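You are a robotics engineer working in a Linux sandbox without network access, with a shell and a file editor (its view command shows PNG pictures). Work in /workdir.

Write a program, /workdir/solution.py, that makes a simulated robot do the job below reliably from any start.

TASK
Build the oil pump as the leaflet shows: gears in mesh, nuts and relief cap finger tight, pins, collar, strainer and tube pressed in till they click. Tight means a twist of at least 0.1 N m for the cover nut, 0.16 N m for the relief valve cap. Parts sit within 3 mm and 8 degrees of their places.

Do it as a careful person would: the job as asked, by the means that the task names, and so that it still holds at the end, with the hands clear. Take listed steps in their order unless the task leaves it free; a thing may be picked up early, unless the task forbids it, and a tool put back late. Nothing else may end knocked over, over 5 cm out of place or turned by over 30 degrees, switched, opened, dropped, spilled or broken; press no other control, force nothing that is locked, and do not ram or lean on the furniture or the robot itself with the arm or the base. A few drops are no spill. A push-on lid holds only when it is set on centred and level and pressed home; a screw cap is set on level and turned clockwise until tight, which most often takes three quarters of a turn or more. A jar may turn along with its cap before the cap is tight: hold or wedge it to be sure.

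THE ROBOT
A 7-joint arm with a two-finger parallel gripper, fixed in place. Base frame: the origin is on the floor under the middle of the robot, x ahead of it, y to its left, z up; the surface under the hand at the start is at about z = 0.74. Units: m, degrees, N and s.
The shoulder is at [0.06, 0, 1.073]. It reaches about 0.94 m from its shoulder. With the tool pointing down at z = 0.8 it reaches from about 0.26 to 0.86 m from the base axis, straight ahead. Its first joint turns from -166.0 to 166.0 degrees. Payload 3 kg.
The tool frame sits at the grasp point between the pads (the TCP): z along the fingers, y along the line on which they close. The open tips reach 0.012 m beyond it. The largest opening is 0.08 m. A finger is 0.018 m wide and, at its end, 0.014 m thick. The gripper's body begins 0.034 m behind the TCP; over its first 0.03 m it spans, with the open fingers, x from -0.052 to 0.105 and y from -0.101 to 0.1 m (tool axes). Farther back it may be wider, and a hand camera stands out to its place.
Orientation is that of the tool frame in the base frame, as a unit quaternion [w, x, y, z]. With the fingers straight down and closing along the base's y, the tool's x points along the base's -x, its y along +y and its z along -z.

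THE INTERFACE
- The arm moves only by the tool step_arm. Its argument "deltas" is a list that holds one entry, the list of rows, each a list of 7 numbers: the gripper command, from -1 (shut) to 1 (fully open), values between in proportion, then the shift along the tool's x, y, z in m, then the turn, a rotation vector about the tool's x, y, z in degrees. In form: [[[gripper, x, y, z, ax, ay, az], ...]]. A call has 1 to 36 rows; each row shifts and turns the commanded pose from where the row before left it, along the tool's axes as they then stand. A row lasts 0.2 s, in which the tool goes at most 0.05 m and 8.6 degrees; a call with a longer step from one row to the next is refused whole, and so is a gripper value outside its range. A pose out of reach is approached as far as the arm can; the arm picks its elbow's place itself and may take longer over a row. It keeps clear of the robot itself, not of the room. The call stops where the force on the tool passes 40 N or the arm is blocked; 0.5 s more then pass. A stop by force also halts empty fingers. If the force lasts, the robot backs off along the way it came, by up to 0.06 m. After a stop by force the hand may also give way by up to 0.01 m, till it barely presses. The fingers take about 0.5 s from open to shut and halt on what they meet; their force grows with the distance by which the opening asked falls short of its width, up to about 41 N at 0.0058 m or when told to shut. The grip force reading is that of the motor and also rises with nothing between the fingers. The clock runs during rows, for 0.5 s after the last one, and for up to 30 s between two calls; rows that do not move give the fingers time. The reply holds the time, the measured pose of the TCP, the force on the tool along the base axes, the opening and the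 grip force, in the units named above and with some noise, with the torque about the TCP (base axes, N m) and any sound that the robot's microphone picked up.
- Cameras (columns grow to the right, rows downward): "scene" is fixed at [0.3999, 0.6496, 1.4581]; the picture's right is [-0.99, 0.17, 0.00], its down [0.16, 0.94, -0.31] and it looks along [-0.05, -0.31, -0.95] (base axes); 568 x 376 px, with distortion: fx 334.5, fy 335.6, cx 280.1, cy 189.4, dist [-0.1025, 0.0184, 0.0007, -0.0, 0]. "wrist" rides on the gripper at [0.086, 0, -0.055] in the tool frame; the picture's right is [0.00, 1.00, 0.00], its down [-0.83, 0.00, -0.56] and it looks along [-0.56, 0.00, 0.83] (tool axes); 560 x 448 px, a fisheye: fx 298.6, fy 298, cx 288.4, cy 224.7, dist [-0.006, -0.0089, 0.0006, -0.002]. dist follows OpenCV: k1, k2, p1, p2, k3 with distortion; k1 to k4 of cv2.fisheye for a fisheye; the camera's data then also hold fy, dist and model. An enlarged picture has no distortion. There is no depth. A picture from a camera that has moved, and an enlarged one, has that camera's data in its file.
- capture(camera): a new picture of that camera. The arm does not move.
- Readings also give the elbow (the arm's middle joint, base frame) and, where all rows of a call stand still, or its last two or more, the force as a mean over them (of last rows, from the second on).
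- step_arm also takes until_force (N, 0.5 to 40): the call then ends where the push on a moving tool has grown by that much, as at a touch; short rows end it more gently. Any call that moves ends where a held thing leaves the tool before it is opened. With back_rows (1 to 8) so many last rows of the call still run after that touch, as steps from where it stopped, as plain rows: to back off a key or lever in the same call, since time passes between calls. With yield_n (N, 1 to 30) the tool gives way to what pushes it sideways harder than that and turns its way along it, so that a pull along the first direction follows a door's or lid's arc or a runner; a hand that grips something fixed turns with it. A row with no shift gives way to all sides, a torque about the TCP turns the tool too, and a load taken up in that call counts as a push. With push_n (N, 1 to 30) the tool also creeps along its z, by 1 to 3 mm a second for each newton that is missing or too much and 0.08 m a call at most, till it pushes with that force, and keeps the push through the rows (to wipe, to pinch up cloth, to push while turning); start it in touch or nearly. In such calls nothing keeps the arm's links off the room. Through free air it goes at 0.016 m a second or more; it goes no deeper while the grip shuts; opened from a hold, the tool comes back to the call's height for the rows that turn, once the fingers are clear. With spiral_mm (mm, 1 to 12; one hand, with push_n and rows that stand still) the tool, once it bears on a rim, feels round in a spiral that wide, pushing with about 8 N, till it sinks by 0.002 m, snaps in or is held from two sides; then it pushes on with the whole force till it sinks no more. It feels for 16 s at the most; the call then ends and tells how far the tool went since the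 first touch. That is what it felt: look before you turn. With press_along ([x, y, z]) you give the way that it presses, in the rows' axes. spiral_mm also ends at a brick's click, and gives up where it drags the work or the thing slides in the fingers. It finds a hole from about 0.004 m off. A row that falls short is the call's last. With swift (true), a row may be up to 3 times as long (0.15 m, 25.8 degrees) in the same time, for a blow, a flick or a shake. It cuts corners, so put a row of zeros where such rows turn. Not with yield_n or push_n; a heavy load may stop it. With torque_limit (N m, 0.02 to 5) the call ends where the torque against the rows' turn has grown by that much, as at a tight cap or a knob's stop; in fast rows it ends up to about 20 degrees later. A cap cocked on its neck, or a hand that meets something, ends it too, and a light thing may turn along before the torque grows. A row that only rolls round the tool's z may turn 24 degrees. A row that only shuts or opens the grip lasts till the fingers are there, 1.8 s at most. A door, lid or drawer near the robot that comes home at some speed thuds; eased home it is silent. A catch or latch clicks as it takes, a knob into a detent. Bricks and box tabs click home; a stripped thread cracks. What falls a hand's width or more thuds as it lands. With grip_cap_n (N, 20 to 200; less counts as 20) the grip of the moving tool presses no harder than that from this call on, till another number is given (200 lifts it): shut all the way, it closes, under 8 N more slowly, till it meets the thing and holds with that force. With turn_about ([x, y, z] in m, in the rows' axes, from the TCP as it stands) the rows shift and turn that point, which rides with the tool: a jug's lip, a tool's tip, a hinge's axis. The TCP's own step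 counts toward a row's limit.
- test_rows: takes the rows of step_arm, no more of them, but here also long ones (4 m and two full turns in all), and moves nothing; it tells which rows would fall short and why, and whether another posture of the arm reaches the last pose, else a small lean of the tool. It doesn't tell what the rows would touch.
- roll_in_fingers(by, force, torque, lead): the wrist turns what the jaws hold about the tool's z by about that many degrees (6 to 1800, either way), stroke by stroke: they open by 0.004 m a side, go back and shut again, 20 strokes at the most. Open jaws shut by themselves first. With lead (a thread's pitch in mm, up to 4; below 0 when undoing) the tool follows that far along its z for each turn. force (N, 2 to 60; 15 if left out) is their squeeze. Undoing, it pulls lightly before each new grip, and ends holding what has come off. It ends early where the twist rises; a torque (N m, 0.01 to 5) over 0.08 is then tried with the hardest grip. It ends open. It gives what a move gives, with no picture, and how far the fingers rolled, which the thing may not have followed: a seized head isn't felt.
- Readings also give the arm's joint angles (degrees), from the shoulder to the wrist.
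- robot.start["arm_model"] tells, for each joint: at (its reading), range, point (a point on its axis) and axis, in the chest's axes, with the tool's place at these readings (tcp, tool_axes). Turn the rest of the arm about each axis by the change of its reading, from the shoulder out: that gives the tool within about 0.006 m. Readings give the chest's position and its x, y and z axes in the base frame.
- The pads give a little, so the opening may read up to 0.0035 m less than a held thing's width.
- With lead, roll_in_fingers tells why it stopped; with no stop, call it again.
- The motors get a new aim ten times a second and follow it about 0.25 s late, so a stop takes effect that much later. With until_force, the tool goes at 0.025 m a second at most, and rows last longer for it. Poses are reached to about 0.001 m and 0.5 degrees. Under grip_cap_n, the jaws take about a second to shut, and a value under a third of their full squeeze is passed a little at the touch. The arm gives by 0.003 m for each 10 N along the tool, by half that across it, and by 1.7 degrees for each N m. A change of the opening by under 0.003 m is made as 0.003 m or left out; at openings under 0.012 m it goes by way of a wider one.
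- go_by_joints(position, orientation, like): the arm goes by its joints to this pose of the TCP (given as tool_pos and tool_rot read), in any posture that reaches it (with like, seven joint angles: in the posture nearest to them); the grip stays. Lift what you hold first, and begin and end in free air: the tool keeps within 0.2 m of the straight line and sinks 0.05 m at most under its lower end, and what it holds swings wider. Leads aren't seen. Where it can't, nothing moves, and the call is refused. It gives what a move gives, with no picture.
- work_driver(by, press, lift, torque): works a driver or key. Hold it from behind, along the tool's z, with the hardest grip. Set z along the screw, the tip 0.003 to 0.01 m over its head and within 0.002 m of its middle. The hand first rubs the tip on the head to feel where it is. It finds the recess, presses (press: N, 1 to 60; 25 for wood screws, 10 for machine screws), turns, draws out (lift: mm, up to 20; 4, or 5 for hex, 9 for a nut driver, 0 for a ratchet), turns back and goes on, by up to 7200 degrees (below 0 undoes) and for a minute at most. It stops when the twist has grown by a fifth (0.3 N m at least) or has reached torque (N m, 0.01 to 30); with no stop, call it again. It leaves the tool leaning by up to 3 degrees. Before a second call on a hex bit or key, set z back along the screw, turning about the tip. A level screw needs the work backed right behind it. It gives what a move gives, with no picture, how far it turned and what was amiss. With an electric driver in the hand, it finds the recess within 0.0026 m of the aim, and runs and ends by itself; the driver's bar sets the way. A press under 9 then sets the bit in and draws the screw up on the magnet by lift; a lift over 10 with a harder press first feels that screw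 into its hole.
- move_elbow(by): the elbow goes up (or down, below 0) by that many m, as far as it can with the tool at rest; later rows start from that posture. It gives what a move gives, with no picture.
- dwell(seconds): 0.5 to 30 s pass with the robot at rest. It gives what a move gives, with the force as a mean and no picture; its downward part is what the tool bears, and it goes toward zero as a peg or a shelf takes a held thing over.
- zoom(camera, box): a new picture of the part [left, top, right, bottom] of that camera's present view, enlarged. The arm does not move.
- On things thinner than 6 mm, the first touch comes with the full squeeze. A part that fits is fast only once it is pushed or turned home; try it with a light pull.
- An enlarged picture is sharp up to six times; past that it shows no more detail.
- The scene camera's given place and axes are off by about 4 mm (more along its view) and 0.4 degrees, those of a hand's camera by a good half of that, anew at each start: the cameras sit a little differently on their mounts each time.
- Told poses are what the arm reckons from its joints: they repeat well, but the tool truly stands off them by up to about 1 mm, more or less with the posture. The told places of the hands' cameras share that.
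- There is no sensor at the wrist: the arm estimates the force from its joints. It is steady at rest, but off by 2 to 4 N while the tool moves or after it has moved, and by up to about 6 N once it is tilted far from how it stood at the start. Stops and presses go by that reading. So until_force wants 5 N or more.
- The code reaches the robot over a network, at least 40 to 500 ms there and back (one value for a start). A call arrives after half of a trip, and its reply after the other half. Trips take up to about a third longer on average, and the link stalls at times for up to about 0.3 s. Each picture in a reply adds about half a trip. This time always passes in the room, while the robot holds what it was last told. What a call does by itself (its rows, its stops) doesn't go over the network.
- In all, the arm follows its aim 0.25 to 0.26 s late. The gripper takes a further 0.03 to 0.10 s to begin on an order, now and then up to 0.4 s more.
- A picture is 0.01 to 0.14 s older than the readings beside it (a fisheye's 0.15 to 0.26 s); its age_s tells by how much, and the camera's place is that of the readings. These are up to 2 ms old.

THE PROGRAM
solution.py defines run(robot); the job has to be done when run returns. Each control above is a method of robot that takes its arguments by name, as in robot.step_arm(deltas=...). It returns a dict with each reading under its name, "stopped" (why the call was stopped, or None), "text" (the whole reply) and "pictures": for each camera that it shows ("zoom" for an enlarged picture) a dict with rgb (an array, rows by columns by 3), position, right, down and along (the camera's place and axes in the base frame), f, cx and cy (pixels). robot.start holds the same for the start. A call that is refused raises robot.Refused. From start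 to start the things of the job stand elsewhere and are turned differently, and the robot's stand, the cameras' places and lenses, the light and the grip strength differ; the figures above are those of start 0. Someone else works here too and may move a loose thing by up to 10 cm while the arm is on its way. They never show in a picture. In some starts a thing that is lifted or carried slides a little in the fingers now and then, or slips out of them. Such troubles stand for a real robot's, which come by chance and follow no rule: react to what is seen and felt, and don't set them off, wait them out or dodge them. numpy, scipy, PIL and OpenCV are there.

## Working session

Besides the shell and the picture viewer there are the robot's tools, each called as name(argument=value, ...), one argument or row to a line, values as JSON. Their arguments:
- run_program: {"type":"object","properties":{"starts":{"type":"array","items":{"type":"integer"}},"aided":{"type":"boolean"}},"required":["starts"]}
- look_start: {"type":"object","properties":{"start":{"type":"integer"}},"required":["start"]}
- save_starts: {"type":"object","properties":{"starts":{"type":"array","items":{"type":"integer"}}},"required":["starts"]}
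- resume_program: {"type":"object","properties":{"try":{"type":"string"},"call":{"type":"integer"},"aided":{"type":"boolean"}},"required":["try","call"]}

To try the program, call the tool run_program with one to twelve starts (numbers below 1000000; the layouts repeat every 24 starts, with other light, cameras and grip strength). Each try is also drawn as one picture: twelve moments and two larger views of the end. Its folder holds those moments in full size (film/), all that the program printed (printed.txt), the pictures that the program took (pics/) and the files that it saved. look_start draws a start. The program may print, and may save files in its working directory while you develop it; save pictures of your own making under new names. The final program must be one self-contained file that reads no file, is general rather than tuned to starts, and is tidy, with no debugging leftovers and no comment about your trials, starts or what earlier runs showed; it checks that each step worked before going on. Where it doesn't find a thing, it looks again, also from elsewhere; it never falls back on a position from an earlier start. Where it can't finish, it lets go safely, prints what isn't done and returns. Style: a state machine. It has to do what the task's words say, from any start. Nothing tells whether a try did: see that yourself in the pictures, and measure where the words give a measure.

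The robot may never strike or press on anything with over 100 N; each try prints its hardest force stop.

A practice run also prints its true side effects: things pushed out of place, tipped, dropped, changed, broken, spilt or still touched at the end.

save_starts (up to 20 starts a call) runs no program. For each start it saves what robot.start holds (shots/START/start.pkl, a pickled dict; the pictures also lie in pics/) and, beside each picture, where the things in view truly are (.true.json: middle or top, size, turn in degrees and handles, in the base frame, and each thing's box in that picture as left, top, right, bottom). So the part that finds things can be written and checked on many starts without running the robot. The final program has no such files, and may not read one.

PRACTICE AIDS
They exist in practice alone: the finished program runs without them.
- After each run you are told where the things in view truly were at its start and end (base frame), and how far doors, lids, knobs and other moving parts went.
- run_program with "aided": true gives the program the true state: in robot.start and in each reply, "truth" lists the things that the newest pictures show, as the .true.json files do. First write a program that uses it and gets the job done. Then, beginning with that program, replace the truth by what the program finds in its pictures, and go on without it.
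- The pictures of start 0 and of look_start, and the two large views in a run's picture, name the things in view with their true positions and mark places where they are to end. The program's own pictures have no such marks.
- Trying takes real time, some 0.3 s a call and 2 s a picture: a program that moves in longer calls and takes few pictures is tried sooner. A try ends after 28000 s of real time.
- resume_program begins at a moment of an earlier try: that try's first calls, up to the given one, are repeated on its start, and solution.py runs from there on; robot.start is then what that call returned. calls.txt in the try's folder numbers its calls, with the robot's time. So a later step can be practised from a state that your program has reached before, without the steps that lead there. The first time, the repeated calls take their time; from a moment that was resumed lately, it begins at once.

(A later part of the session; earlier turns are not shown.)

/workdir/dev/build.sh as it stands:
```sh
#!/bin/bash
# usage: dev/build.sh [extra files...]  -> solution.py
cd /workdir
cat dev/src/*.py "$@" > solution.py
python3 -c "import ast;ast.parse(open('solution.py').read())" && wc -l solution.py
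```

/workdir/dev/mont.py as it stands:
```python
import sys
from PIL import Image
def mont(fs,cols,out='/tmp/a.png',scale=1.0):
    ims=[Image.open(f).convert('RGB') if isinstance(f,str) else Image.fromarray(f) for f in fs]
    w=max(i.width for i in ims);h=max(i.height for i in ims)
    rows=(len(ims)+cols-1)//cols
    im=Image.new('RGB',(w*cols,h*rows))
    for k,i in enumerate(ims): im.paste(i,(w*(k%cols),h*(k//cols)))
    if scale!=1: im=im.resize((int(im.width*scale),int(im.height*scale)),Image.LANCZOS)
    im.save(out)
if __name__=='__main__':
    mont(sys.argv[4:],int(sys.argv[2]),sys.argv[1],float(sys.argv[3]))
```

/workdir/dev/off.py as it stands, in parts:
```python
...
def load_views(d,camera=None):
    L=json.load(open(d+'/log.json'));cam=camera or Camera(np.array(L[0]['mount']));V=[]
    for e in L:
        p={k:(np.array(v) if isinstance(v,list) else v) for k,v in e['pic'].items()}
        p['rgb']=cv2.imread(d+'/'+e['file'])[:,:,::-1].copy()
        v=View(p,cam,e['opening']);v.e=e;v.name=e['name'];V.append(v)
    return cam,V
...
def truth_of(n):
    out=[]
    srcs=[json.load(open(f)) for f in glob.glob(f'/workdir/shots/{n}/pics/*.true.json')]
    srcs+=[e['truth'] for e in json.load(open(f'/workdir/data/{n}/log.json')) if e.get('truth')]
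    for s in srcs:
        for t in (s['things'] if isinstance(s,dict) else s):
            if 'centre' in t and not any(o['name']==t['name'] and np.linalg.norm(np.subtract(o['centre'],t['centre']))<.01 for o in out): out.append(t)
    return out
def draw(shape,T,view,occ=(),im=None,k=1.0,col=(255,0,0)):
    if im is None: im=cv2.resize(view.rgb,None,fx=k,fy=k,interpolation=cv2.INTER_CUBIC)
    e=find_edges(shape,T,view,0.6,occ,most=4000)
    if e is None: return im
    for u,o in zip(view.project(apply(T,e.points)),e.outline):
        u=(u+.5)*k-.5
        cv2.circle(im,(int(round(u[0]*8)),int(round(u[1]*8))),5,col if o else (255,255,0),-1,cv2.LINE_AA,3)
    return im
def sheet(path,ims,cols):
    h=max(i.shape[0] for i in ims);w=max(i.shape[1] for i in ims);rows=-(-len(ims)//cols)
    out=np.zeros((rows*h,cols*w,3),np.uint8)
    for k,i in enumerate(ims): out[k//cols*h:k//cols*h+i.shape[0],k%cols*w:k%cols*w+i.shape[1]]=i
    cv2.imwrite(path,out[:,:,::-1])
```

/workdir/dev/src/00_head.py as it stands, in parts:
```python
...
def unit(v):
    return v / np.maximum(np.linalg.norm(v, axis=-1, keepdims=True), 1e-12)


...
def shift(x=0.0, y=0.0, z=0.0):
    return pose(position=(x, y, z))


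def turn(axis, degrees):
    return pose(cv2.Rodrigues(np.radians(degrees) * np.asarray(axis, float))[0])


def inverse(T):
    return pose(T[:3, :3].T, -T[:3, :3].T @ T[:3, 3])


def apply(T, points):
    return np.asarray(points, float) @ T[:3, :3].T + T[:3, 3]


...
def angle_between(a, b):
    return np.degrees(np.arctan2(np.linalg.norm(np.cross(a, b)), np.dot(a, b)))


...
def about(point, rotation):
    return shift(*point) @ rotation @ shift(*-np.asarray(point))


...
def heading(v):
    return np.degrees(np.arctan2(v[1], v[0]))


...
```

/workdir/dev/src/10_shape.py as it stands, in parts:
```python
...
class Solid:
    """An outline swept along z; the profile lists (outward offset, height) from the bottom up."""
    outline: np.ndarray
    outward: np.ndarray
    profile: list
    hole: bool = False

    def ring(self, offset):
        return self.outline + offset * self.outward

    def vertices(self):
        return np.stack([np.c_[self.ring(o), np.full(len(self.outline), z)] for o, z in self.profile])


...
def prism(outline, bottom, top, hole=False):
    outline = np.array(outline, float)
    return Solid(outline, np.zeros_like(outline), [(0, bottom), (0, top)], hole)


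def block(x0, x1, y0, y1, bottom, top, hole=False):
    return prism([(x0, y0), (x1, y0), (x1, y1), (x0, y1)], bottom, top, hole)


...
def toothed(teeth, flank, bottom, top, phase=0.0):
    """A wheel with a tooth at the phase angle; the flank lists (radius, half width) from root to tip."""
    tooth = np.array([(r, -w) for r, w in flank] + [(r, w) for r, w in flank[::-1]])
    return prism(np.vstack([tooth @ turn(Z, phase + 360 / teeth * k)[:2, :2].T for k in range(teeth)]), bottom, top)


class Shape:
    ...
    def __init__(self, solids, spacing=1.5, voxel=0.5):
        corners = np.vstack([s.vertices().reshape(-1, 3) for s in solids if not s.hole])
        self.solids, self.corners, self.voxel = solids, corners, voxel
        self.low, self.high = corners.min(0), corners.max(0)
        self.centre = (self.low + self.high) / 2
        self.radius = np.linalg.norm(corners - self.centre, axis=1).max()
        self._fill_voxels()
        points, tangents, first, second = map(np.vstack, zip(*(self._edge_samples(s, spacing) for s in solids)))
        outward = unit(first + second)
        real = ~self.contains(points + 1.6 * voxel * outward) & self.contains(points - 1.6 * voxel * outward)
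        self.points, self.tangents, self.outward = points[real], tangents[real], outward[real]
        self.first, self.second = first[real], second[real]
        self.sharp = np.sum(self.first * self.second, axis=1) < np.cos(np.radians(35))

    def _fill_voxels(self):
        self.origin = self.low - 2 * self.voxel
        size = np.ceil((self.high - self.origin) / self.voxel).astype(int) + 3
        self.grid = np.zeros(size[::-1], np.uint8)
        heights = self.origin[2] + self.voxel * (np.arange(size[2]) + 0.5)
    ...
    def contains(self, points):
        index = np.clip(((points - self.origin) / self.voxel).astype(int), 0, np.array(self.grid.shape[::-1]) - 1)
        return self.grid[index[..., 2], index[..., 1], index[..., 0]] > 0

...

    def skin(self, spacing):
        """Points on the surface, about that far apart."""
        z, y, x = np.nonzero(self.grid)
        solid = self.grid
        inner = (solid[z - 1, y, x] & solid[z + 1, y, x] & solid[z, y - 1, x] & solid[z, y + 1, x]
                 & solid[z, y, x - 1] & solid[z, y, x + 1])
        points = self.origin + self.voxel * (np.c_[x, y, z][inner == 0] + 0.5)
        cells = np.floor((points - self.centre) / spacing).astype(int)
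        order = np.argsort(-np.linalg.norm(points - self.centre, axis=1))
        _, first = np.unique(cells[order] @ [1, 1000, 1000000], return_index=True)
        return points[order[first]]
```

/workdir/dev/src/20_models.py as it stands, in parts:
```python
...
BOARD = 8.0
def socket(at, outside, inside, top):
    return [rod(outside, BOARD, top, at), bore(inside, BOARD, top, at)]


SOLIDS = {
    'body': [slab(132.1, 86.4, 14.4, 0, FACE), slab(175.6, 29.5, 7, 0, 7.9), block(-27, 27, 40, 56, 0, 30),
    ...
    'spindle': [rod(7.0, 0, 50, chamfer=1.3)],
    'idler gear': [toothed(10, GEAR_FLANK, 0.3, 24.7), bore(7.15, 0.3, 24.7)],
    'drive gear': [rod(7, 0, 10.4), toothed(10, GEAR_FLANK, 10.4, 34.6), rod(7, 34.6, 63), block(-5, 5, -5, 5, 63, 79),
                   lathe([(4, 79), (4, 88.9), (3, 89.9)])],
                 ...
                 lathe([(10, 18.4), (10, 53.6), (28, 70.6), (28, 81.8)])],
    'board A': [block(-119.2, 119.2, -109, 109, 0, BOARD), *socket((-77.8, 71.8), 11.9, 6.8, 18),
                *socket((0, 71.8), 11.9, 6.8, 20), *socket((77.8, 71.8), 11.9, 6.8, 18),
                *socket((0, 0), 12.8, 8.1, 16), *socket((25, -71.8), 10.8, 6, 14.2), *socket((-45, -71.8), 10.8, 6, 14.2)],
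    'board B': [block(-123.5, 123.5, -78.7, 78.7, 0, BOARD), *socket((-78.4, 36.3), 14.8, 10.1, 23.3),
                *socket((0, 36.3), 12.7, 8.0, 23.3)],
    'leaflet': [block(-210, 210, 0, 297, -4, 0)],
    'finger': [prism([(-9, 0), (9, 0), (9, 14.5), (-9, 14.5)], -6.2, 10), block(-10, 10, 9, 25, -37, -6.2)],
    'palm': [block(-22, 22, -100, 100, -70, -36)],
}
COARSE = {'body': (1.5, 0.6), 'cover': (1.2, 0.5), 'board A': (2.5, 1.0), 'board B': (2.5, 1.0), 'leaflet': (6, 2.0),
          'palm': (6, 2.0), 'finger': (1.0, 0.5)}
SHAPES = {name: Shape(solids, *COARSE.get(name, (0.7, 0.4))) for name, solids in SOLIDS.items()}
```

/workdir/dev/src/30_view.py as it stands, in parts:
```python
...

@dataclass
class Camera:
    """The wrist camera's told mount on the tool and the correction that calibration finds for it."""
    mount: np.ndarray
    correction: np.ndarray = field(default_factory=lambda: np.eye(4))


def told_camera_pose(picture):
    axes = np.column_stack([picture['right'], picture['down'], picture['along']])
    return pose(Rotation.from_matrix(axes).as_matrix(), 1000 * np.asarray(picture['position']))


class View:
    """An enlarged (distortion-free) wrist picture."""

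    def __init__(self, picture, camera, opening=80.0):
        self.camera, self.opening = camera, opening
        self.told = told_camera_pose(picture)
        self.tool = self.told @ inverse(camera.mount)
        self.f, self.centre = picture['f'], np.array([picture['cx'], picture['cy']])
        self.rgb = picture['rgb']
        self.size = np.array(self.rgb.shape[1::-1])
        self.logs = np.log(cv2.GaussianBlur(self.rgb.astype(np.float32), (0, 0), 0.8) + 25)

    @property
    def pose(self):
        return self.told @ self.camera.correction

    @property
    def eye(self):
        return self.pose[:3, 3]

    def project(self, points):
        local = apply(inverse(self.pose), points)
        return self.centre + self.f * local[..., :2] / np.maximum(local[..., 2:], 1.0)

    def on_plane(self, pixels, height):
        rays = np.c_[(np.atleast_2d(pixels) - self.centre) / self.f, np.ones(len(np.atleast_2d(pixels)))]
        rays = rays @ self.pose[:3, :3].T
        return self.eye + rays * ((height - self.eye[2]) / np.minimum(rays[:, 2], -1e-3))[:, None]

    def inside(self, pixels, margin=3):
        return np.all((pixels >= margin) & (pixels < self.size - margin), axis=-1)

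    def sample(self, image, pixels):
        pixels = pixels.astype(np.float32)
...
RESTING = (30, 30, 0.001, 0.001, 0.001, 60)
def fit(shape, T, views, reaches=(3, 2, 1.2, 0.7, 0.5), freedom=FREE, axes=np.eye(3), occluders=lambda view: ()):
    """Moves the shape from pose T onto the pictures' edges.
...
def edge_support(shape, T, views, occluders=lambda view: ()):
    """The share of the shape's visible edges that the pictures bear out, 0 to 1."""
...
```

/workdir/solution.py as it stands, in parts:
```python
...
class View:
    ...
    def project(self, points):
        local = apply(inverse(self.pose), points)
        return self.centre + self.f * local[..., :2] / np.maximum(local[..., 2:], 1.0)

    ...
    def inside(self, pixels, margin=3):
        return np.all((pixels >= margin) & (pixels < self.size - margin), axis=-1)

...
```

```bash
cd /workdir
cat > /tmp/t1.py <<'EOF'
exec(open('/workdir/dev/off.py').read())
C=pickle.load(open('/workdir/data/calib.pkl','rb'))
import collections
S=collections.defaultdict(list)
for n in range(12):
    cam,V=load_views(f'/workdir/data/{n}');cam.correction=C[n][0];V=[v for v in V if v.name=='tile'];tr=truth_of(n)
    mats=[]
    for v in V:
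        s=cv2.GaussianBlur(v.rgb.astype(np.float32),(0,0),1.2)+6;L=np.log(s)
        v.F=np.dstack([L[...,0]-L[...,1],L[...,2]-L[...,1],L[...,1]])
        m=(v.F[...,0]<-0.2)&(v.F[...,1]<0.05)&(v.F[...,0]>-0.9);v.mat=np.median(v.F[m],0) if m.mean()>.1 else None
        if v.mat is not None: mats.append(v.mat);S['mat'].append((v.F[m]-v.mat)[::500])
    print(n,np.median(mats,0),np.std(mats,0),len(tr))
    for v in V:
        if v.mat is None: continue
        for t in tr:
            P=1000*np.array(t['centre']);nm=t['name']
            r=min(t['size'][:2])*1000*(0.3 if 'board' not in nm else .45)
            if 'strainer' in nm: r=7
            u=v.project(P+np.random.uniform(-r,r,(200,3))*[1,1,0]);u=u[v.inside(u)].astype(int)
            if len(u): S[nm].append(v.F[u[:,1],u[:,0]]-v.mat)
for k,a in S.items():
    a=np.vstack(a);print(f'{k:18}',*[np.percentile(a[:,i],[3,20,50,80,97]) for i in range(3)])
EOF
python3 /tmp/t1.py
```

```text
0 [-0.26 -0.08  4.47] [0.02 0.01 0.17] 16
1 [-0.26 -0.13  4.8 ] [0.01 0.01 0.16] 17
2 [-0.26 -0.11  4.66] [0.03 0.03 0.16] 16
3 [-0.29 -0.06  4.64] [0.01 0.01 0.13] 16
4 [-0.25 -0.12  4.71] [0.01 0.02 0.19] 16
5 [-0.36 -0.03  4.89] [0.01 0.01 0.16] 16
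6 [-0.23 -0.09  4.72] [0.01 0.01 0.17] 16
7 [-0.27 -0.07  4.78] [0.01 0.01 0.17] 17
8 [-0.23 -0.1   4.56] [0.01 0.02 0.18] 16
9 [-0.33 -0.02  4.52] [0.01 0.01 0.15] 16
10 [-0.28 -0.03  4.55] [0.01 0.01 0.16] 16
11 [-0.23 -0.13  4.62] [0.01 0.02 0.16] 18
mat                [-0.06 -0.03 -0.    0.02  0.06] [-0.04 -0.02 -0.    0.02  0.04] [-0.43 -0.09 -0.    0.06  0.2 ]
pump cover         [0.19 0.21 0.23 0.25 0.29] [0.08 0.13 0.16 0.17 0.2 ] [-1.2  -0.13  0.29  0.49  0.6 ]
cover nut          [0.35 0.4  0.45 0.5  0.58] [-1.06 -0.81 -0.62 -0.46 -0.22] [-2.12 -1.16 -0.17  0.18  0.45]
retaining collar   [0.14 0.21 0.23 0.25 0.28] [0.08 0.12 0.15 0.17 0.23] [-1.94 -0.79  0.05  0.2   0.51]
oil pump body      [0.17 0.21 0.24 0.27 0.29] [0.07 0.11 0.14 0.17 0.21] [-1.8  -1.05 -0.2   0.17  0.39]
relief spring      [-0.78 -0.63 -0.52 -0.4  -0.19] [-0.51 -0.42 -0.37 -0.3  -0.12] [-1.18 -0.41  0.14  0.44  0.75]
idler spindle      [0.17 0.21 0.24 0.26 0.28] [0.08 0.11 0.14 0.18 0.22] [-0.15  0.14  0.27  0.45  0.72]
dowel pin          [0.14 0.2  0.24 0.27 0.3 ] [0.1  0.14 0.18 0.23 0.26] [-1.32 -1.09 -0.91 -0.65  0.07]
idler gear         [0.07 0.2  0.23 0.25 0.31] [0.06 0.11 0.15 0.18 0.22] [-2.29 -0.71  0.13  0.3   0.67]
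relief plunger     [0.16 0.21 0.23 0.25 0.28] [0.09 0.12 0.16 0.17 0.2 ] [-0.25  0.09  0.2   0.33  0.56]
drive gear         [0.1  0.2  0.23 0.26 0.34] [0.04 0.1  0.15 0.18 0.21] [-0.56 -0.22  0.03  0.22  0.56]
relief valve cap   [0.32 0.43 0.45 0.47 0.49] [-0.75 -0.71 -0.67 -0.63 -0.17] [0.03 0.16 0.24 0.39 0.82]
drive sprocket     [0.19 0.23 0.25 0.27 0.32] [0.09 0.15 0.19 0.22 0.24] [-2.55 -1.21 -0.78 -0.56 -0.2 ]
pickup strainer    [0.18 0.22 0.27 0.29 0.3 ] [0.04 0.07 0.09 0.15 0.21] [-0.55 -0.29 -0.15  0.43  0.88]
outlet tube        [0.69 0.74 0.8  0.83 0.88] [-0.54 -0.49 -0.44 -0.41 -0.34] [-0.88 -0.44 -0.22  0.16  0.36]
```

```bash
cd /workdir && python3 - <<'EOF'
import re
p='dev/src/10_shape.py';s=open(p).read()
s=s.replace('''    """A wheel with a tooth at the phase angle; the flank lists (radius, half width) from root to tip."""
    tooth = np.array([(r, -w) for r, w in flank] + [(r, w) for r, w in flank[::-1]])
    return prism(np.vstack([tooth @ turn(Z, phase + 360 / teeth * k)[:2, :2].T for k in range(teeth)]), bottom, top)
''','''    """A wheel with a tooth at the phase angle; the flank lists (radius, half width) from root to tip."""
    tooth = np.array([(r, -w) for r, w in flank] + [(r, w) for r, w in flank[::-1]])
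    outlines = [tooth @ turn(Z, phase + 360 / teeth * k)[:2, :2].T for k in range(teeth)]
    return [prism(outline, bottom, top) for outline in [np.vstack([o[[0, -1]] for o in outlines]), *outlines]]
''')
s=s.replace('''    """An outline swept along z;''','''    """A convex outline swept along z;''')
s=s.replace('''        self.sharp = np.sum(self.first * self.second, axis=1) < np.cos(np.radians(35))
''','''        self.sharp = np.sum(self.first * self.second, axis=1) < np.cos(np.radians(35))
        rings = [s.vertices()[:, ::2 if len(s.outline) > 30 else 1] for s in solids if not s.hole]
        pieces = [V[k:k + 2].reshape(-1, 3) for V in rings for k in range(len(V) - 1)]
        self.piece_points, self.piece_ends = np.vstack(pieces), np.cumsum([len(piece) for piece in pieces])[:-1]
        self.skin = self._skin(2 * spacing + 0.6)
''')
s=s.replace("    def skin(self, spacing):","    def _skin(self, spacing):")
s=s.replace('''        real = ~self.contains(points + 1.6 * voxel * outward) & self.contains(points - 1.6 * voxel * outward)
''','''        real = ~self.contains(points + 1.6 * voxel * outward) & self.contains(points - 1.6 * voxel * outward)
        real &= ~(self.contains(points + 2 * voxel * (first - second)) | self.contains(points + 2 * voxel * (second - first))
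                  ) | (np.sum(first * second, axis=1) > 0.5)
''')
open(p,'w').write(s)
p='dev/src/20_models.py';s=open(p).read()
s=s.replace("[toothed(","[*toothed(").replace(", toothed(",", *toothed(")
s=s.replace("""    'finger': [prism([(-9, 0), (9, 0), (9, 14.5), (-9, 14.5)], -6.2, 10), block(-10, 10, 9, 25, -37, -6.2)],
    'palm': [block(-22, 22, -100, 100, -70, -36)],""","""    'pad': [block(-9, 8.6, 0, 9.5, -6.1, 10.3)],
    'finger': [block(-9.5, 9, -0.3, 15, -6.5, 11), block(-10, 10, 9, 22, -14, -6.5), block(-11, 11, 11, 28, -37, -14)],
    'palm': [block(-23, 23, -101, 101, -75, -35.5)],""")
s=s.replace("'finger': (1.0, 0.5)}","'finger': (1.0, 0.5), 'pad': (0.5, 0.25)}")
open(p,'w').write(s)
EOF
cat > dev/src/35_find.py <<'EOF'


# ---------------------------------------------------------------- finding things in pictures

@dataclass(eq=False)
class Thing:
    name: str
    pose: np.ndarray
    quality: float = 1.0

    @property
    def shape(self):
        return SHAPES[self.name]

    @property
    def centre(self):
        return apply(self.pose, self.shape.centre)

    @property
    def axis(self):
        return self.pose[:3, 2]


def hand_things(tool, opening):
    fingers = [Thing('finger', tool @ turn(Z, side) @ shift(y=opening / 2)) for side in (0, 180)]
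    return fingers + [Thing('palm', tool)]


def silhouette(thing, view, origin=(0, 0), size=None):
    """The thing's outline, filled, in the picture or in a window of it."""
    mask = np.zeros((view.size if size is None else size)[::-1], np.uint8)
    pixels = np.clip(view.project(apply(thing.pose, thing.shape.piece_points)) - origin, -4000, 4000)
    for piece in np.split(np.round(8 * pixels).astype(np.int32), thing.shape.piece_ends):
        cv2.fillConvexPoly(mask, cv2.convexHull(piece), 1, shift=3)
    return mask


def grown(mask, pixels):
    side = 2 * max(int(round(pixels)), 1) + 1
    return cv2.dilate(mask, cv2.getStructuringElement(cv2.MORPH_ELLIPSE, (side, side)))


def window(thing, view, margin):
    """Origin and size of the picture's part that holds the thing, with a margin in pixels."""
    pixels = np.clip(view.project(apply(thing.pose, thing.shape.piece_points)), -600, 1200)
    low = np.floor(pixels.min(0) - margin).astype(int)
    return low, np.ceil(pixels.max(0) + margin).astype(int) - low + 1


def cut(image, origin, size):
    """A window of the image; zero where it sticks out."""
    return cv2.warpAffine(image, np.array([[1.0, 0, -origin[0]], [0, 1.0, -origin[1]]]), tuple(map(int, size)),
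                          flags=cv2.INTER_NEAREST)


class Evidence:
    """Which pixels of a view speak for a thing of some colour (1), against it (-1) or tell nothing (0)."""

    def __init__(self, view, known, bench_only=True):
        self.view = view
        self.occluders = [t for t in known + hand_things(view.tool, view.opening) if t.name in ('finger', 'palm')
                          or view.sees(t.centre, -t.shape.radius)]
        self.open = view.bench.copy() if bench_only else np.ones_like(view.bench)
        for thing in self.occluders:
            for cover in socket_things(thing) if thing.name in BOARDS else [thing]:
                self.open[grown(silhouette(cover, view), 2) > 0] = 0

    def votes(self, colour):
        return np.where(self.view.colours == HUES.index(colour), 1, -1).astype(np.float32) * self.open

    def hiders(self):
        return [(thing.shape, thing.pose) for thing in self.occluders]


def socket_things(board):
    return [Thing(board.name + ' sockets', board.pose)]


def agreement(votes, mask, rim):
    """How well a filled outline, with the rim around it, matches the votes at each place: 1 at best."""
    own, other = np.maximum(votes, 0), np.maximum(-votes, 0)
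    hits, misses, spill = (cv2.matchTemplate(a, b.astype(np.float32), cv2.TM_CCORR)
                           for a, b in ((own, mask), (other, mask), (own, rim)))
    return hits / (0.85 * (hits + misses) + 0.15 * mask.sum() + spill + 1e-3)


def template(thing, view):
    width = np.clip(0.25 * thing.shape.radius, 3, 12) * view.scale(thing.centre)
    origin, size = window(thing, view, width + 2)
    mask = silhouette(thing, view, origin, size)
    return origin, size, mask, grown(mask, width) - grown(mask, 1)


def slide(thing, view, votes, reach):
    """The thing moved level to where its outline fits the votes best, within reach (pixels); and how well."""
    origin, size, mask, rim = template(thing, view)
    reach = np.ceil(np.broadcast_to(reach, 2)).astype(int)
    scores = agreement(cut(votes, origin - reach, size + 2 * reach), mask, rim)
    _, best, _, place = cv2.minMaxLoc(scores)
    centre = view.on_plane(view.project(thing.centre) + place - reach, thing.centre[2])[0]
    return Thing(thing.name, shift(*(centre - thing.centre)) @ thing.pose, best)


def attitudes(name):
    """The ways in which a thing of that kind may lie about."""
    kind = KINDS[name]
    for tilt in kind.tilts:
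        period = kind.period if tilt % 180 == 0 else 180 if tilt == 90 and kind.reversible else 360
        step = 45 if tilt % 180 and tilt < 50 else 12 if period < 90 else 15
        for yaw in np.arange(0, period or 1, step):
            yield turn(Z, yaw) @ turn(Y if name != 'leaflet' else X, tilt)


def proposals(name, evidence, ground):
    """Rough poses for a thing of that kind, one for each tilt at each patch of its colour."""
    view, shape, kind = evidence.view, SHAPES[name], KINDS[name]
    votes = evidence.votes(kind.colour)
    patches = cv2.morphologyEx((votes > 0).astype(np.uint8), cv2.MORPH_OPEN, np.ones((3, 3), np.uint8))
    _, _, boxes, _ = cv2.connectedComponentsWithStats(patches)
    least = np.sort(shape.high - shape.low)[1:].min() * np.sort(shape.high - shape.low)[0 if name in PARTS else 2]
    found = []
    for left, top, width, height, area in boxes[1:]:
        middle = (left + width / 2, top + height / 2)
        scale = view.scale(view.on_plane(middle, ground.table)[0])
        if area < 0.35 * least * scale ** 2:
            continue
        best = {}
        for attitude in attitudes(name):
            thing = Thing(name, attitude)
            for _ in range(2):
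                place = view.on_plane(middle, max(thing.centre[2], ground.table))[0]
                thing = ground.settle(Thing(name, shift(*(place - thing.centre)) @ thing.pose))
            spare = np.abs(np.array([width, height]) - window(thing, view, 0)[1])
            thing = slide(thing, view, votes, spare / 2 + 3)
            tilt = round(angle_between(attitude[:3, 2], Z))
            if tilt not in best or thing.quality > best[tilt].quality:
                best[tilt] = thing
        found += [slide(ground.settle(thing), view, votes, 4) for thing in best.values() if thing.quality > 0.4]
    return found


def judge(thing, evidences):
    """Sets the thing's quality, 0 to 1, from how its outline, edges and brightness bear out in the views."""
    kind, fills, shades, weights = KINDS[thing.name], [], [], []
    for evidence in evidences:
        origin, size, mask, rim = template(thing, evidence.view)
        votes = cut(evidence.votes(kind.colour), origin, size)
        seen = np.abs(votes[mask > 0]).mean()
        if seen > 0.25:
            fills.append(agreement(votes, mask, rim).item())
            shades.append(np.median(cut(evidence.view.shade, origin, size)[(mask > 0) & (votes != 0)]))
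            weights.append(seen ** 2)
    if not fills:
        return Thing(thing.name, thing.pose, 0.0)
    hiders = {evidence.view: evidence.hiders() for evidence in evidences}
    support = edge_support(thing.shape, thing.pose, list(hiders), hiders.get)
    shade = np.average(shades, weights=weights)
    off_shade = max(kind.shade[0] - shade, shade - kind.shade[1], 0)
    return Thing(thing.name, thing.pose, np.average(fills, weights=weights) * np.sqrt(support) * np.exp(-2 * off_shade))


def refine(thing, evidences, reaches=(3, 2, 1.2, 0.8, 0.5)):
    """Fits a roughly placed thing to the edges in the views that show it, trying its turns about its own axis."""
    evidences = [e for e in evidences if e.view.sees(thing.centre, -thing.shape.radius / 2)]
    evidences = sorted(evidences, key=lambda e: -e.view.scale(thing.centre) * e.view.margin(thing.centre) ** 0.2)[:4]
    hiders = {evidence.view: evidence.hiders() for evidence in evidences}
    kind, tried = KINDS[thing.name], []
    freedom = (30, 30, 30 if len(evidences) > 1 else 0.3, 30, 30, 60) if thing.name in PARTS else RESTING
    for spin in np.arange(3) * kind.period / 3 if 0 < kind.period < 90 else [0]:
        T = fit(thing.shape, thing.pose @ turn(Z, spin), list(hiders), reaches, freedom, occluders=hiders.get)
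        tried.append(judge(Thing(thing.name, T), evidences))
    return max(tried, key=lambda t: t.quality)


def alike(a, b, distance=4.0):
    same_axis = angle_between(a.axis, b.axis) < 15 or KINDS[a.name].reversible and angle_between(a.axis, -b.axis) < 15
    same_turn = KINDS[a.name].period < 360 or angle_between(a.pose[:3, 0], b.pose[:3, 0]) < 20
    return np.linalg.norm(a.centre - b.centre) < distance and same_axis and same_turn


def overlap(a, b):
    small, large = sorted((a, b), key=lambda thing: thing.shape.radius)
    if np.linalg.norm(a.centre - b.centre) > a.shape.radius + b.shape.radius:
        return False
    inner = small.shape.centre + 0.7 * (small.shape.skin - small.shape.centre)
    return (large.shape.contains(apply(inverse(large.pose) @ small.pose, inner)).mean() > 0.1
            or np.linalg.norm(a.centre - b.centre) < 0.6 * small.shape.radius)


def detect(wanted, views, known, ground, least=0.5):
    """Finds the wanted things (names, once for each piece) in the views, beside the known things."""
    evidences = [Evidence(view, known, 'leaflet' not in wanted) for view in views]
    candidates = []
    for name in sorted(set(wanted)):
        rough = sorted((t for e in evidences for t in proposals(name, e, ground)), key=lambda t: -t.quality)
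        distinct = []
        for thing in rough:
            if thing.quality > rough[0].quality - 0.3 and not any(alike(thing, other) for other in distinct):
                distinct.append(thing)
        judged = sorted((judge_roughly(t, evidences) for t in distinct[:30]), key=lambda t: -t.quality)
        candidates += [refine(thing, evidences) for thing in judged[:4 + 3 * wanted.count(name)]]
    found, wanted = [], list(wanted)
    for thing in sorted(candidates, key=lambda t: -t.quality * t.shape.radius ** 0.15):
        if thing.name in wanted and thing.quality > least and not any(overlap(thing, other) for other in found):
            wanted.remove(thing.name)
            found.append(thing)
    detect.candidates = candidates
    return found


def judge_roughly(thing, evidences):
    """The thing with its outline's mean agreement in all views that show it as its quality."""
    scores = [slide(thing, e.view, e.votes(KINDS[thing.name].colour), 3).quality
              for e in evidences if e.view.sees(thing.centre, thing.shape.radius / 2)]
    return Thing(thing.name, thing.pose, np.mean([thing.quality] + scores))


class Ground:
    """The height of the table and of the flat things that others may lie on."""

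    def __init__(self, table):
        self.table, self.boards = table, []

    def height(self, points):
        heights = np.full(len(points), self.table)
        for board in self.boards:
            local = np.abs(apply(inverse(board.pose), points)[:, :2])
            heights[np.all(local < board.shape.high[:2], axis=1)] = self.table + BOARD
        return heights

    def settle(self, thing):
        points = apply(thing.pose, thing.shape.piece_points)
        floor = self.height(points) if thing.name in PARTS else self.table
        return Thing(thing.name, shift(z=np.max(floor - points[:, 2])) @ thing.pose, thing.quality)
EOF
python3 - <<'EOF'
p='/workdir/dev/src/20_models.py';s=open(p).read()
s=s.replace("""    'board A': [block(-119.2, 119.2, -109, 109, 0, BOARD), *socket((-77.8, 71.8), 11.9, 6.8, 18),
                *socket((0, 71.8), 11.9, 6.8, 20), *socket((77.8, 71.8), 11.9, 6.8, 18),
                *socket((0, 0), 12.8, 8.1, 16), *socket((25, -71.8), 10.8, 6, 14.2), *socket((-45, -71.8), 10.8, 6, 14.2)],
    'board B': [block(-123.5, 123.5, -78.7, 78.7, 0, BOARD), *socket((-78.4, 36.3), 14.8, 10.1, 23.3),
                *socket((0, 36.3), 12.7, 8.0, 23.3)],
""","""    'board A': [block(-119.2, 119.2, -109, 109, 0, BOARD), *SOCKETS['board A']],
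    'board B': [block(-123.5, 123.5, -78.7, 78.7, 0, BOARD), *SOCKETS['board B']],
    **{name + ' sockets': solids for name, solids in SOCKETS.items()},
""")
s=s.replace("SOLIDS = {","""SOCKETS = {
    'board A': [*socket((-77.8, 71.8), 11.9, 6.8, 18), *socket((0, 71.8), 11.9, 6.8, 20),
                *socket((77.8, 71.8), 11.9, 6.8, 18), *socket((0, 0), 12.8, 8.1, 16),
                *socket((25, -71.8), 10.8, 6, 14.2), *socket((-45, -71.8), 10.8, 6, 14.2)],
    'board B': [*socket((-78.4, 36.3), 14.8, 10.1, 23.3), *socket((0, 36.3), 12.7, 8.0, 23.3)],
}
SOLIDS = {""")
s=s.replace("'leaflet': (6, 2.0),","'leaflet': (6, 2.0),\n          'board A sockets': (1.2, 1.0), 'board B sockets': (1.2, 1.0),")
s+='''

@dataclass
class Kind:
    """How a kind of thing looks and lies."""
    colour: str
    shade: tuple = (-9, 9)      # range of its log brightness over the mat's
    period: float = 0           # the turn about its axis after which it looks the same; 0 if round
    tilts: tuple = (0,)         # angles between its axis and the vertical in which it may rest
    reversible: bool = False    # whether both ends are alike


STEEL, BLACK = (-0.45, 9), (-9, -0.4)
PARTS = {
    'pin': Kind('grey', BLACK, 0, (0, 70, 90), True),
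    'spindle': Kind('grey', STEEL, 0, (0, 80, 90), True),
    'idler gear': Kind('grey', STEEL, 36, (0, 20, 90), True),
    'drive gear': Kind('grey', STEEL, 36, (0, 90, 108)),
    'cover': Kind('grey', STEEL, 360),
    'nut': Kind('gold', period=60, tilts=(0, 30, 102, 180)),
    'plunger': Kind('grey', STEEL, 0, (0, 25, 90), True),
    'spring': Kind('green', tilts=(0, 90), reversible=True),
    'cap': Kind('gold', period=60, tilts=(0, 20, 90, 180)),
    'sprocket': Kind('grey', BLACK, 20, (0, 15, 180)),
    'collar': Kind('grey', STEEL, 0, (0, 25, 90), True),
    'tube': Kind('copper', tilts=(0, 83, 93, 103)),
    'strainer': Kind('grey', STEEL, 0, (64, 76, 180)),
}
BOARDS = {'board A': Kind('brown', period=360), 'board B': Kind('brown', period=360)}
KINDS = {**PARTS, **BOARDS, 'body': Kind('grey', period=360), 'leaflet': Kind('white', period=360, tilts=(60,))}

# Hues as logs of red over green and of blue over green, taken from the mat's.
HUE_OF = {'mat': (0, 0), 'grey': (0.24, 0.14), 'brown': (0.55, -0.04), 'gold': (0.45, -0.55), 'copper': (0.8, -0.42),
          'green': (-0.42, -0.3)}
HUES = [*HUE_OF, 'white']
'''
open(p,'w').write(s)
p='/workdir/dev/src/30_view.py';s=open(p).read()
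s=s.replace('''    def inside(self, pixels, margin=3):''','''    def scale(self, point):
        """Pixels for each mm at the point."""
        return self.f / max((point - self.eye) @ self.pose[:3, 2], 1.0)

    def margin(self, point):
        """How far inside the picture the point lies, in mm."""
        pixel = self.project(point)
        return np.minimum(pixel, self.size - pixel).min() / self.scale(point)

    def sees(self, point, margin=0.0):
        return (point - self.eye) @ self.pose[:3, 2] > 20 and self.margin(point) > margin

    def inside(self, pixels, margin=3):''')
s=s.replace('''(0, 0), 0.8) + 25)
''','''(0, 0), 0.8) + 25)
        self._sort_colours()

    def _sort_colours(self):
        """Labels each pixel by its hue and marks the bench's top: the hull of the mat and the boards."""
        red, green, blue = np.moveaxis(np.log(cv2.GaussianBlur(self.rgb.astype(np.float32), (0, 0), 1.1) + 6), -1, 0)
        hue = np.dstack([red - green, blue - green])
        if self.camera.mat is None:
            self.camera.mat = np.median(hue[(hue[..., 0] < -0.15) & (hue[..., 1] < 0.08) & (green > 4)], axis=0)
        near = np.linalg.norm(hue - self.camera.mat, axis=-1) < 0.08
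        enough = near.mean() > 0.05
        hue -= np.median(hue[near], axis=0) if enough else self.camera.mat
        self.shade = green - np.median(green[near] if enough else green)
        self.colours = np.argmin([np.sum((hue - np.float32(h)) ** 2, axis=-1) for h in HUE_OF.values()], axis=0)
        self.white = (self.colours == HUES.index('grey')) & (self.shade > 0.3)
        top = np.isin(self.colours, (HUES.index('mat'), HUES.index('brown'))) & (self.shade > -1)
        mat = cv2.morphologyEx((top & (self.colours == 0)).astype(np.uint8), cv2.MORPH_OPEN, np.ones((5, 5), np.uint8))
        _, labels, stats, _ = cv2.connectedComponentsWithStats(mat)
        self.bench = np.zeros_like(mat)
        if len(stats) > 1:
            large = 1 + np.flatnonzero(stats[1:, 4] > 0.1 * stats[1:, 4].max())
            cv2.fillConvexPoly(self.bench, cv2.convexHull(np.argwhere(np.isin(labels, large))[:, ::-1]), 1)
''')
s=s.replace('''    correction: np.ndarray = field(default_factory=lambda: np.eye(4))
''','''    correction: np.ndarray = field(default_factory=lambda: np.eye(4))
    mat: np.ndarray = None      # the mat's hue as this camera sees it
''')
s=s.replace("        self.tool = self.told @ inverse(camera.mount)\n","")
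s=s.replace('''    @property
    def eye(self):''','''    @property
    def tool(self):
        return self.told @ inverse(self.camera.mount)

    @property
    def eye(self):''')
open(p,'w').write(s)
p='/workdir/dev/src/35_find.py';s=open(p).read()
s=s.replace('''        return np.where(self.view.colours == HUES.index(colour), 1, -1).astype(np.float32) * self.open
''','''        if colour not in self.tallies:
            own = self.view.white if colour == 'white' else self.view.colours == HUES.index(colour)
            self.tallies[colour] = np.where(own, 1, -1).astype(np.float32) * self.open
        return self.tallies[colour]
''').replace("        self.view = view\n        self.occluders","        self.view, self.tallies = view, {}\n        self.occluders")
open(p,'w').write(s)
EOF
cat > /tmp/t1.py <<'EOF'
t0=__import__('time').time()
exec(open('/workdir/dev/off.py').read());print('load',time.time()-t0)
PAL=np.array([(0,120,60),(160,160,170),(120,70,40),(255,220,0),(255,100,0),(0,255,0)],np.uint8)
ims=[]
for n in (3,9,2):
    cam,V=load_views(f'/workdir/data/{n}');cam.mount[:3,3]=(85.8,0,-55)
    for v in (V[1],V[2],V[7],V[9]):
        im=PAL[v.colours];im[v.white]=255;im[Evidence(v,[]).open==0]//=2;ims.append(cv2.resize(im,None,fx=.8,fy=.8,interpolation=cv2.INTER_AREA))
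sheet('/tmp/a.png',ims,4)
EOF
python3 /tmp/t1.py
```

```text
load 1.573350191116333
```

View /tmp/a.png

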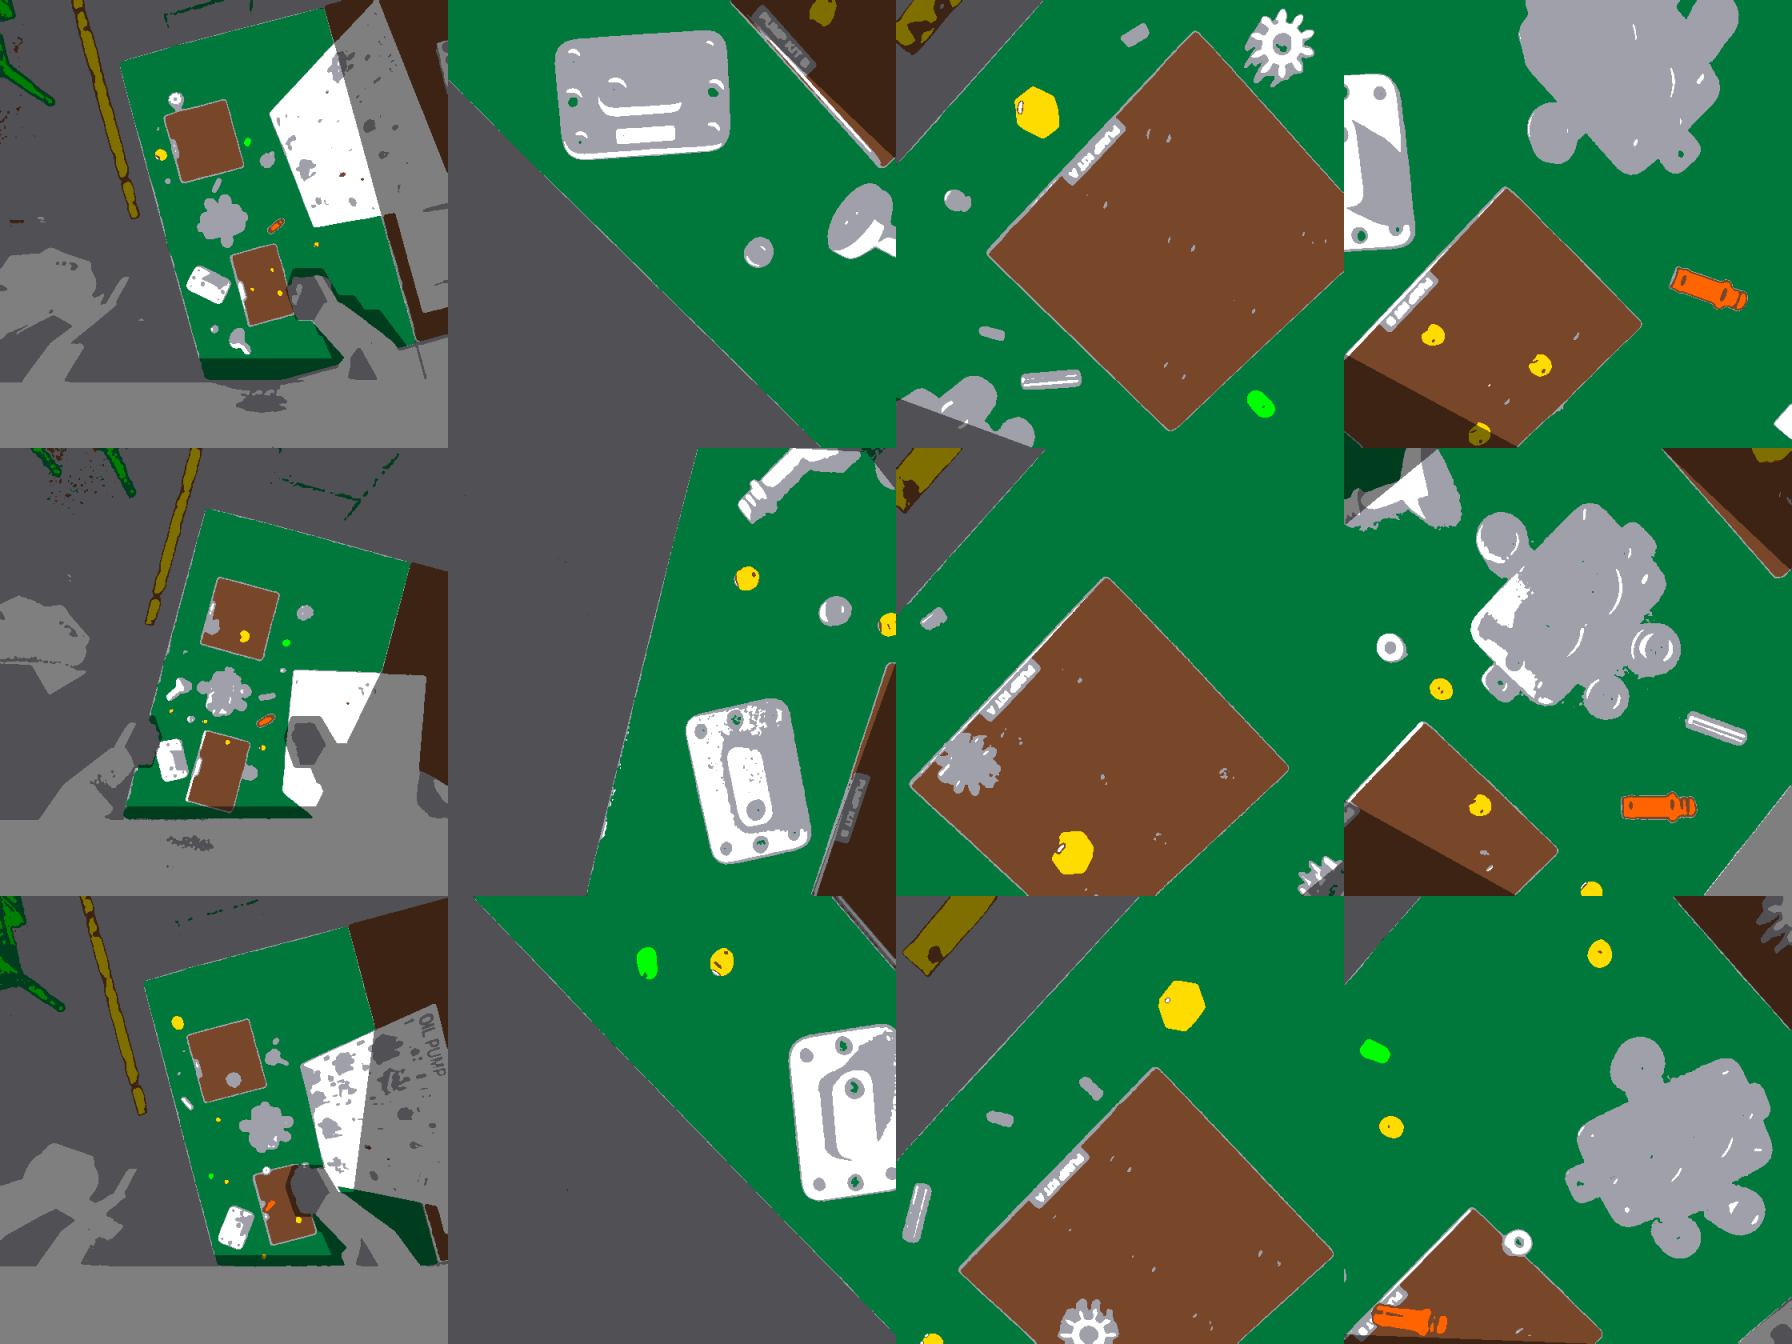

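```bash
cd /workdir && python3 - <<'EOF'
p='/workdir/dev/src/30_view.py';s=open(p).read()
a=s.index("        self.white = ");b=s.index("    @property\n    def pose")
s=s[:a]+'''
    def shows(self, colour):
        if colour == 'white':
            return self.shows('grey') & (self.shade > 0.1)
        return self.colours == list(HUES).index(colour)

'''+s[b:]
s=s.replace("HUE_OF.values()","HUES.values()").replace('''"""Labels each pixel by its hue and marks the bench's top: the hull of the mat and the boards."""''','''"""Labels each pixel by its hue and measures its brightness, both against the mat's."""''')
open(p,'w').write(s)
p='/workdir/dev/src/20_models.py';s=open(p).read()
s=s[:s.index("HUE_OF = ")]+'''HUES = {'mat': (0, 0), 'grey': (0.24, 0.14), 'brown': (0.55, -0.04), 'gold': (0.45, -0.55), 'copper': (0.8, -0.42),
        'green': (-0.42, -0.3), 'blue': (0.05, 0.5)}
'''
s=s.replace("    **{name + ' sockets': solids for name, solids in SOCKETS.items()},\n","").replace("\n          'board A sockets': (1.2, 1.0), 'board B sockets': (1.2, 1.0),","")
open(p,'w').write(s)
p='/workdir/dev/src/35_find.py';s=open(p).read()
a=s.index("    def __init__(self, view, known, bench_only");b=s.index("def agreement")
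s=s[:a]+'''    def __init__(self, view, known, ground):
        self.view, self.tallies = view, {}
        self.occluders = [t for t in known if t.name not in BOARDS and view.sees(t.centre, -t.shape.radius)]
        self.occluders += hand_things(view.tool, view.opening)
        self.open = np.ones(view.size[::-1], np.float32)
        for thing in self.occluders:
            self.open[grown(silhouette(thing, view), 2) > 0] = 0
        rows, columns = np.mgrid[0:view.size[1]:4, 0:view.size[0]:4]
        on_bench = ground.margin(view.on_plane(np.c_[columns.ravel(), rows.ravel()] + 1.5, ground.table)) > 4
        self.bench = cv2.resize(on_bench.reshape(rows.shape).astype(np.float32), tuple(view.size.tolist()))

    def votes(self, colour):
        if colour not in self.tallies:
            region = self.open if colour == 'white' else self.open * (self.bench > 0.5)
            self.tallies[colour] = np.where(self.view.shows(colour), 1, -1).astype(np.float32) * region
        return self.tallies[colour]

    def hiders(self):
        return [(thing.shape, thing.pose) for thing in self.occluders]


'''+s[b:]
s=s.replace("Evidence(view, known, 'leaflet' not in wanted)","Evidence(view, known, ground)")
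s=s.replace('''    """The height of the table and of the flat things that others may lie on."""

    def __init__(self, table):
        self.table, self.boards = table, []
''','''    """The bench's top: its height, the outline of its mat and the boards that things may lie on."""

    def __init__(self, table, views):
        self.table, self.boards = table, []
        points = []
        for view in views:
            mat = (view.shows('mat') & (view.shade > -0.8)).astype(np.uint8)
            _, labels, stats, _ = cv2.connectedComponentsWithStats(cv2.erode(mat, np.ones((3, 3), np.uint8)))
            large = 1 + np.flatnonzero(stats[1:, 4] > 0.2 * stats[1:, 4].max(initial=0))
            points.append(view.on_plane(np.argwhere(np.isin(labels, large))[:, ::-1], table))
        self.outline = cv2.boxPoints(cv2.minAreaRect(np.vstack(points)[:, :2].astype(np.float32))).astype(float)

    def margin(self, points):
        """How far inside the mat's outline each point lies."""
        sides = unit(np.roll(self.outline, -1, axis=0) - self.outline)
        inward = sides[:, ::-1] * [-1, 1]
        inward *= np.sign((self.outline.mean(0) - self.outline[0]) @ inward[0])
        return (np.asarray(points)[..., :2] @ inward.T - np.sum(self.outline * inward, axis=1)).min(-1)
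''')
s=s.replace("    least = np.sort(shape.high - shape.low)[1:].min() * np.sort(shape.high - shape.low)[0 if name in PARTS else 2]\n",
"    thin, medium, long = np.sort(shape.high - shape.low)\n    least = medium * (thin if name in PARTS else long / 2)\n")
open(p,'w').write(s)
EOF
cat > /tmp/t1.py <<'EOF'
exec(open('/workdir/dev/off.py').read())
ims=[];R={}
for n in range(12):
    t0=time.time();cam,V=load_views(f'/workdir/data/{n}');cam.mount[:3,3]=(85.8,0,-55)
    O=V[:2];g=Ground(740,O)
    known=detect(['leaflet'],O,[],g,0.3)
    known+=detect(['board A','board B','body'],O,known,g,0.3)
    print(n,g.outline.round().ravel(),[(t.name,t.centre[:2].round().tolist(),round(heading(t.pose[:3,0])),round(float(t.quality),2)) for t in known],round(time.time()-t0,1))
    im=O[1].rgb.copy()
    for t in known: draw(t.shape,t.pose,O[1],im=im)
    cv2.polylines(im,[O[1].project(np.c_[g.outline,[740]*4]).astype(np.int32)],True,(0,255,255))
    ims.append(im[20:470,150:]);R[n]=known
sheet('/tmp/a.png',ims,4)
EOF
python3 /tmp/t1.py
```

```text
0 [-197.  743.  656. -117. 1177.  400.  324. 1260.] [('leaflet', [518.0, 762.0], -45, 0.4), ('body', [387.0, 470.0], -45, 0.85), ('board B', [616.0, 318.0], 135, 0.71), ('board A', [195.0, 646.0], 135, 0.7)] 5.0
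1 [-202.  749.  655. -113. 1180.  409.  323. 1271.] [('leaflet', [666.0, 713.0], -30, 0.35), ('board B', [613.0, 333.0], 136, 0.71), ('board A', [196.0, 652.0], 135, 0.69), ('body', [414.0, 537.0], 134, 0.7)] 4.6
2 [ -93.  714.  764. -148. 1290.  376.  432. 1237.] [('leaflet', [729.0, 633.0], -46, 0.75), ('board A', [300.0, 616.0], 135, 0.64), ('board B', [725.0, 289.0], 135, 0.62), ('body', [529.0, 484.0], -61, 0.66)] 5.5
3 [-206.  738.  658. -120. 1181.  407.  317. 1264.] [('leaflet', [566.0, 772.0], -30, 0.41), ('board A', [193.0, 646.0], 135, 0.7), ('board B', [615.0, 319.0], 135, 0.67), ('body', [388.0, 438.0], 44, 0.72)] 5.8
4 [-243.  697.  624. -157. 1143.  370.  276. 1224.] [('leaflet', [703.0, 590.0], -30, 0.34), ('board A', [99.0, 588.0], 134, 0.67), ('body', [346.0, 464.0], -149, 0.72), ('board B', [576.0, 283.0], 135, 0.65)] 5.8
5 [-272.  814.  584.  -41. 1104.  479.  247. 1335.] [('leaflet', [649.0, 736.0], -15, 0.44), ('board B', [543.0, 392.0], 135, 0.68), ('board A', [122.0, 720.0], 135, 0.66), ('body', [353.0, 570.0], 107, 0.66)] 4.9
6 [-229.  707.  628. -149. 1147.  371.  291. 1227.] [('leaflet', [677.0, 616.0], -30, 0.41), ('body', [368.0, 437.0], -45, 0.85), ('board B', [581.0, 286.0], 135, 0.72), ('board A', [164.0, 612.0], 135, 0.68)] 5.0
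7 [-235.  709.  621. -143. 1142.  381.  286. 1233.] [('leaflet', [655.0, 679.0], -31, 0.34), ('board A', [159.0, 615.0], 135, 0.69), ('board B', [582.0, 285.0], 135, 0.68), ('body', [401.0, 508.0], -148, 0.7)] 5.8
8 [-238.  708.  595. -124. 1113.  395.  280. 1227.] [('leaflet', [670.0, 677.0], -165, 0.35), ('body', [394.0, 509.0], 121, 0.82), ('board A', [154.0, 612.0], 135, 0.69), ('board B', [572.0, 289.0], 135, 0.64)] 4.9
9 [-128.  669.  662. -123. 1184.  399.  394. 1190.] [('leaflet', [690.0, 683.0], -150, 0.34), ('board B', [692.0, 245.0], 135, 0.73), ('body', [458.0, 399.0], -45, 0.77), ('board A', [266.0, 576.0], 135, 0.65)] 5.0
10 [-160.  699.  694. -150. 1210.  369.  355. 1218.] [('leaflet', [693.0, 623.0], -30, 0.42), ('body', [402.0, 412.0], -149, 0.77), ('board A', [230.0, 607.0], 135, 0.7), ('board B', [635.0, 289.0], 136, 0.65)] 5.4
11 [-200.  807.  653.  -48. 1173.  471.  320. 1326.] [('body', [441.0, 596.0], 46, 0.78), ('board A', [193.0, 715.0], 135, 0.64), ('board B', [614.0, 389.0], 135, 0.58)] 4.4/workdir/dev/src/35_find.py:167: RuntimeWarning: invalid value encountered in scalar power
  evidences = sorted(evidences, key=lambda e: -e.view.scale(thing.centre) * e.view.margin(thing.centre) ** 0.2)[:4]
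```

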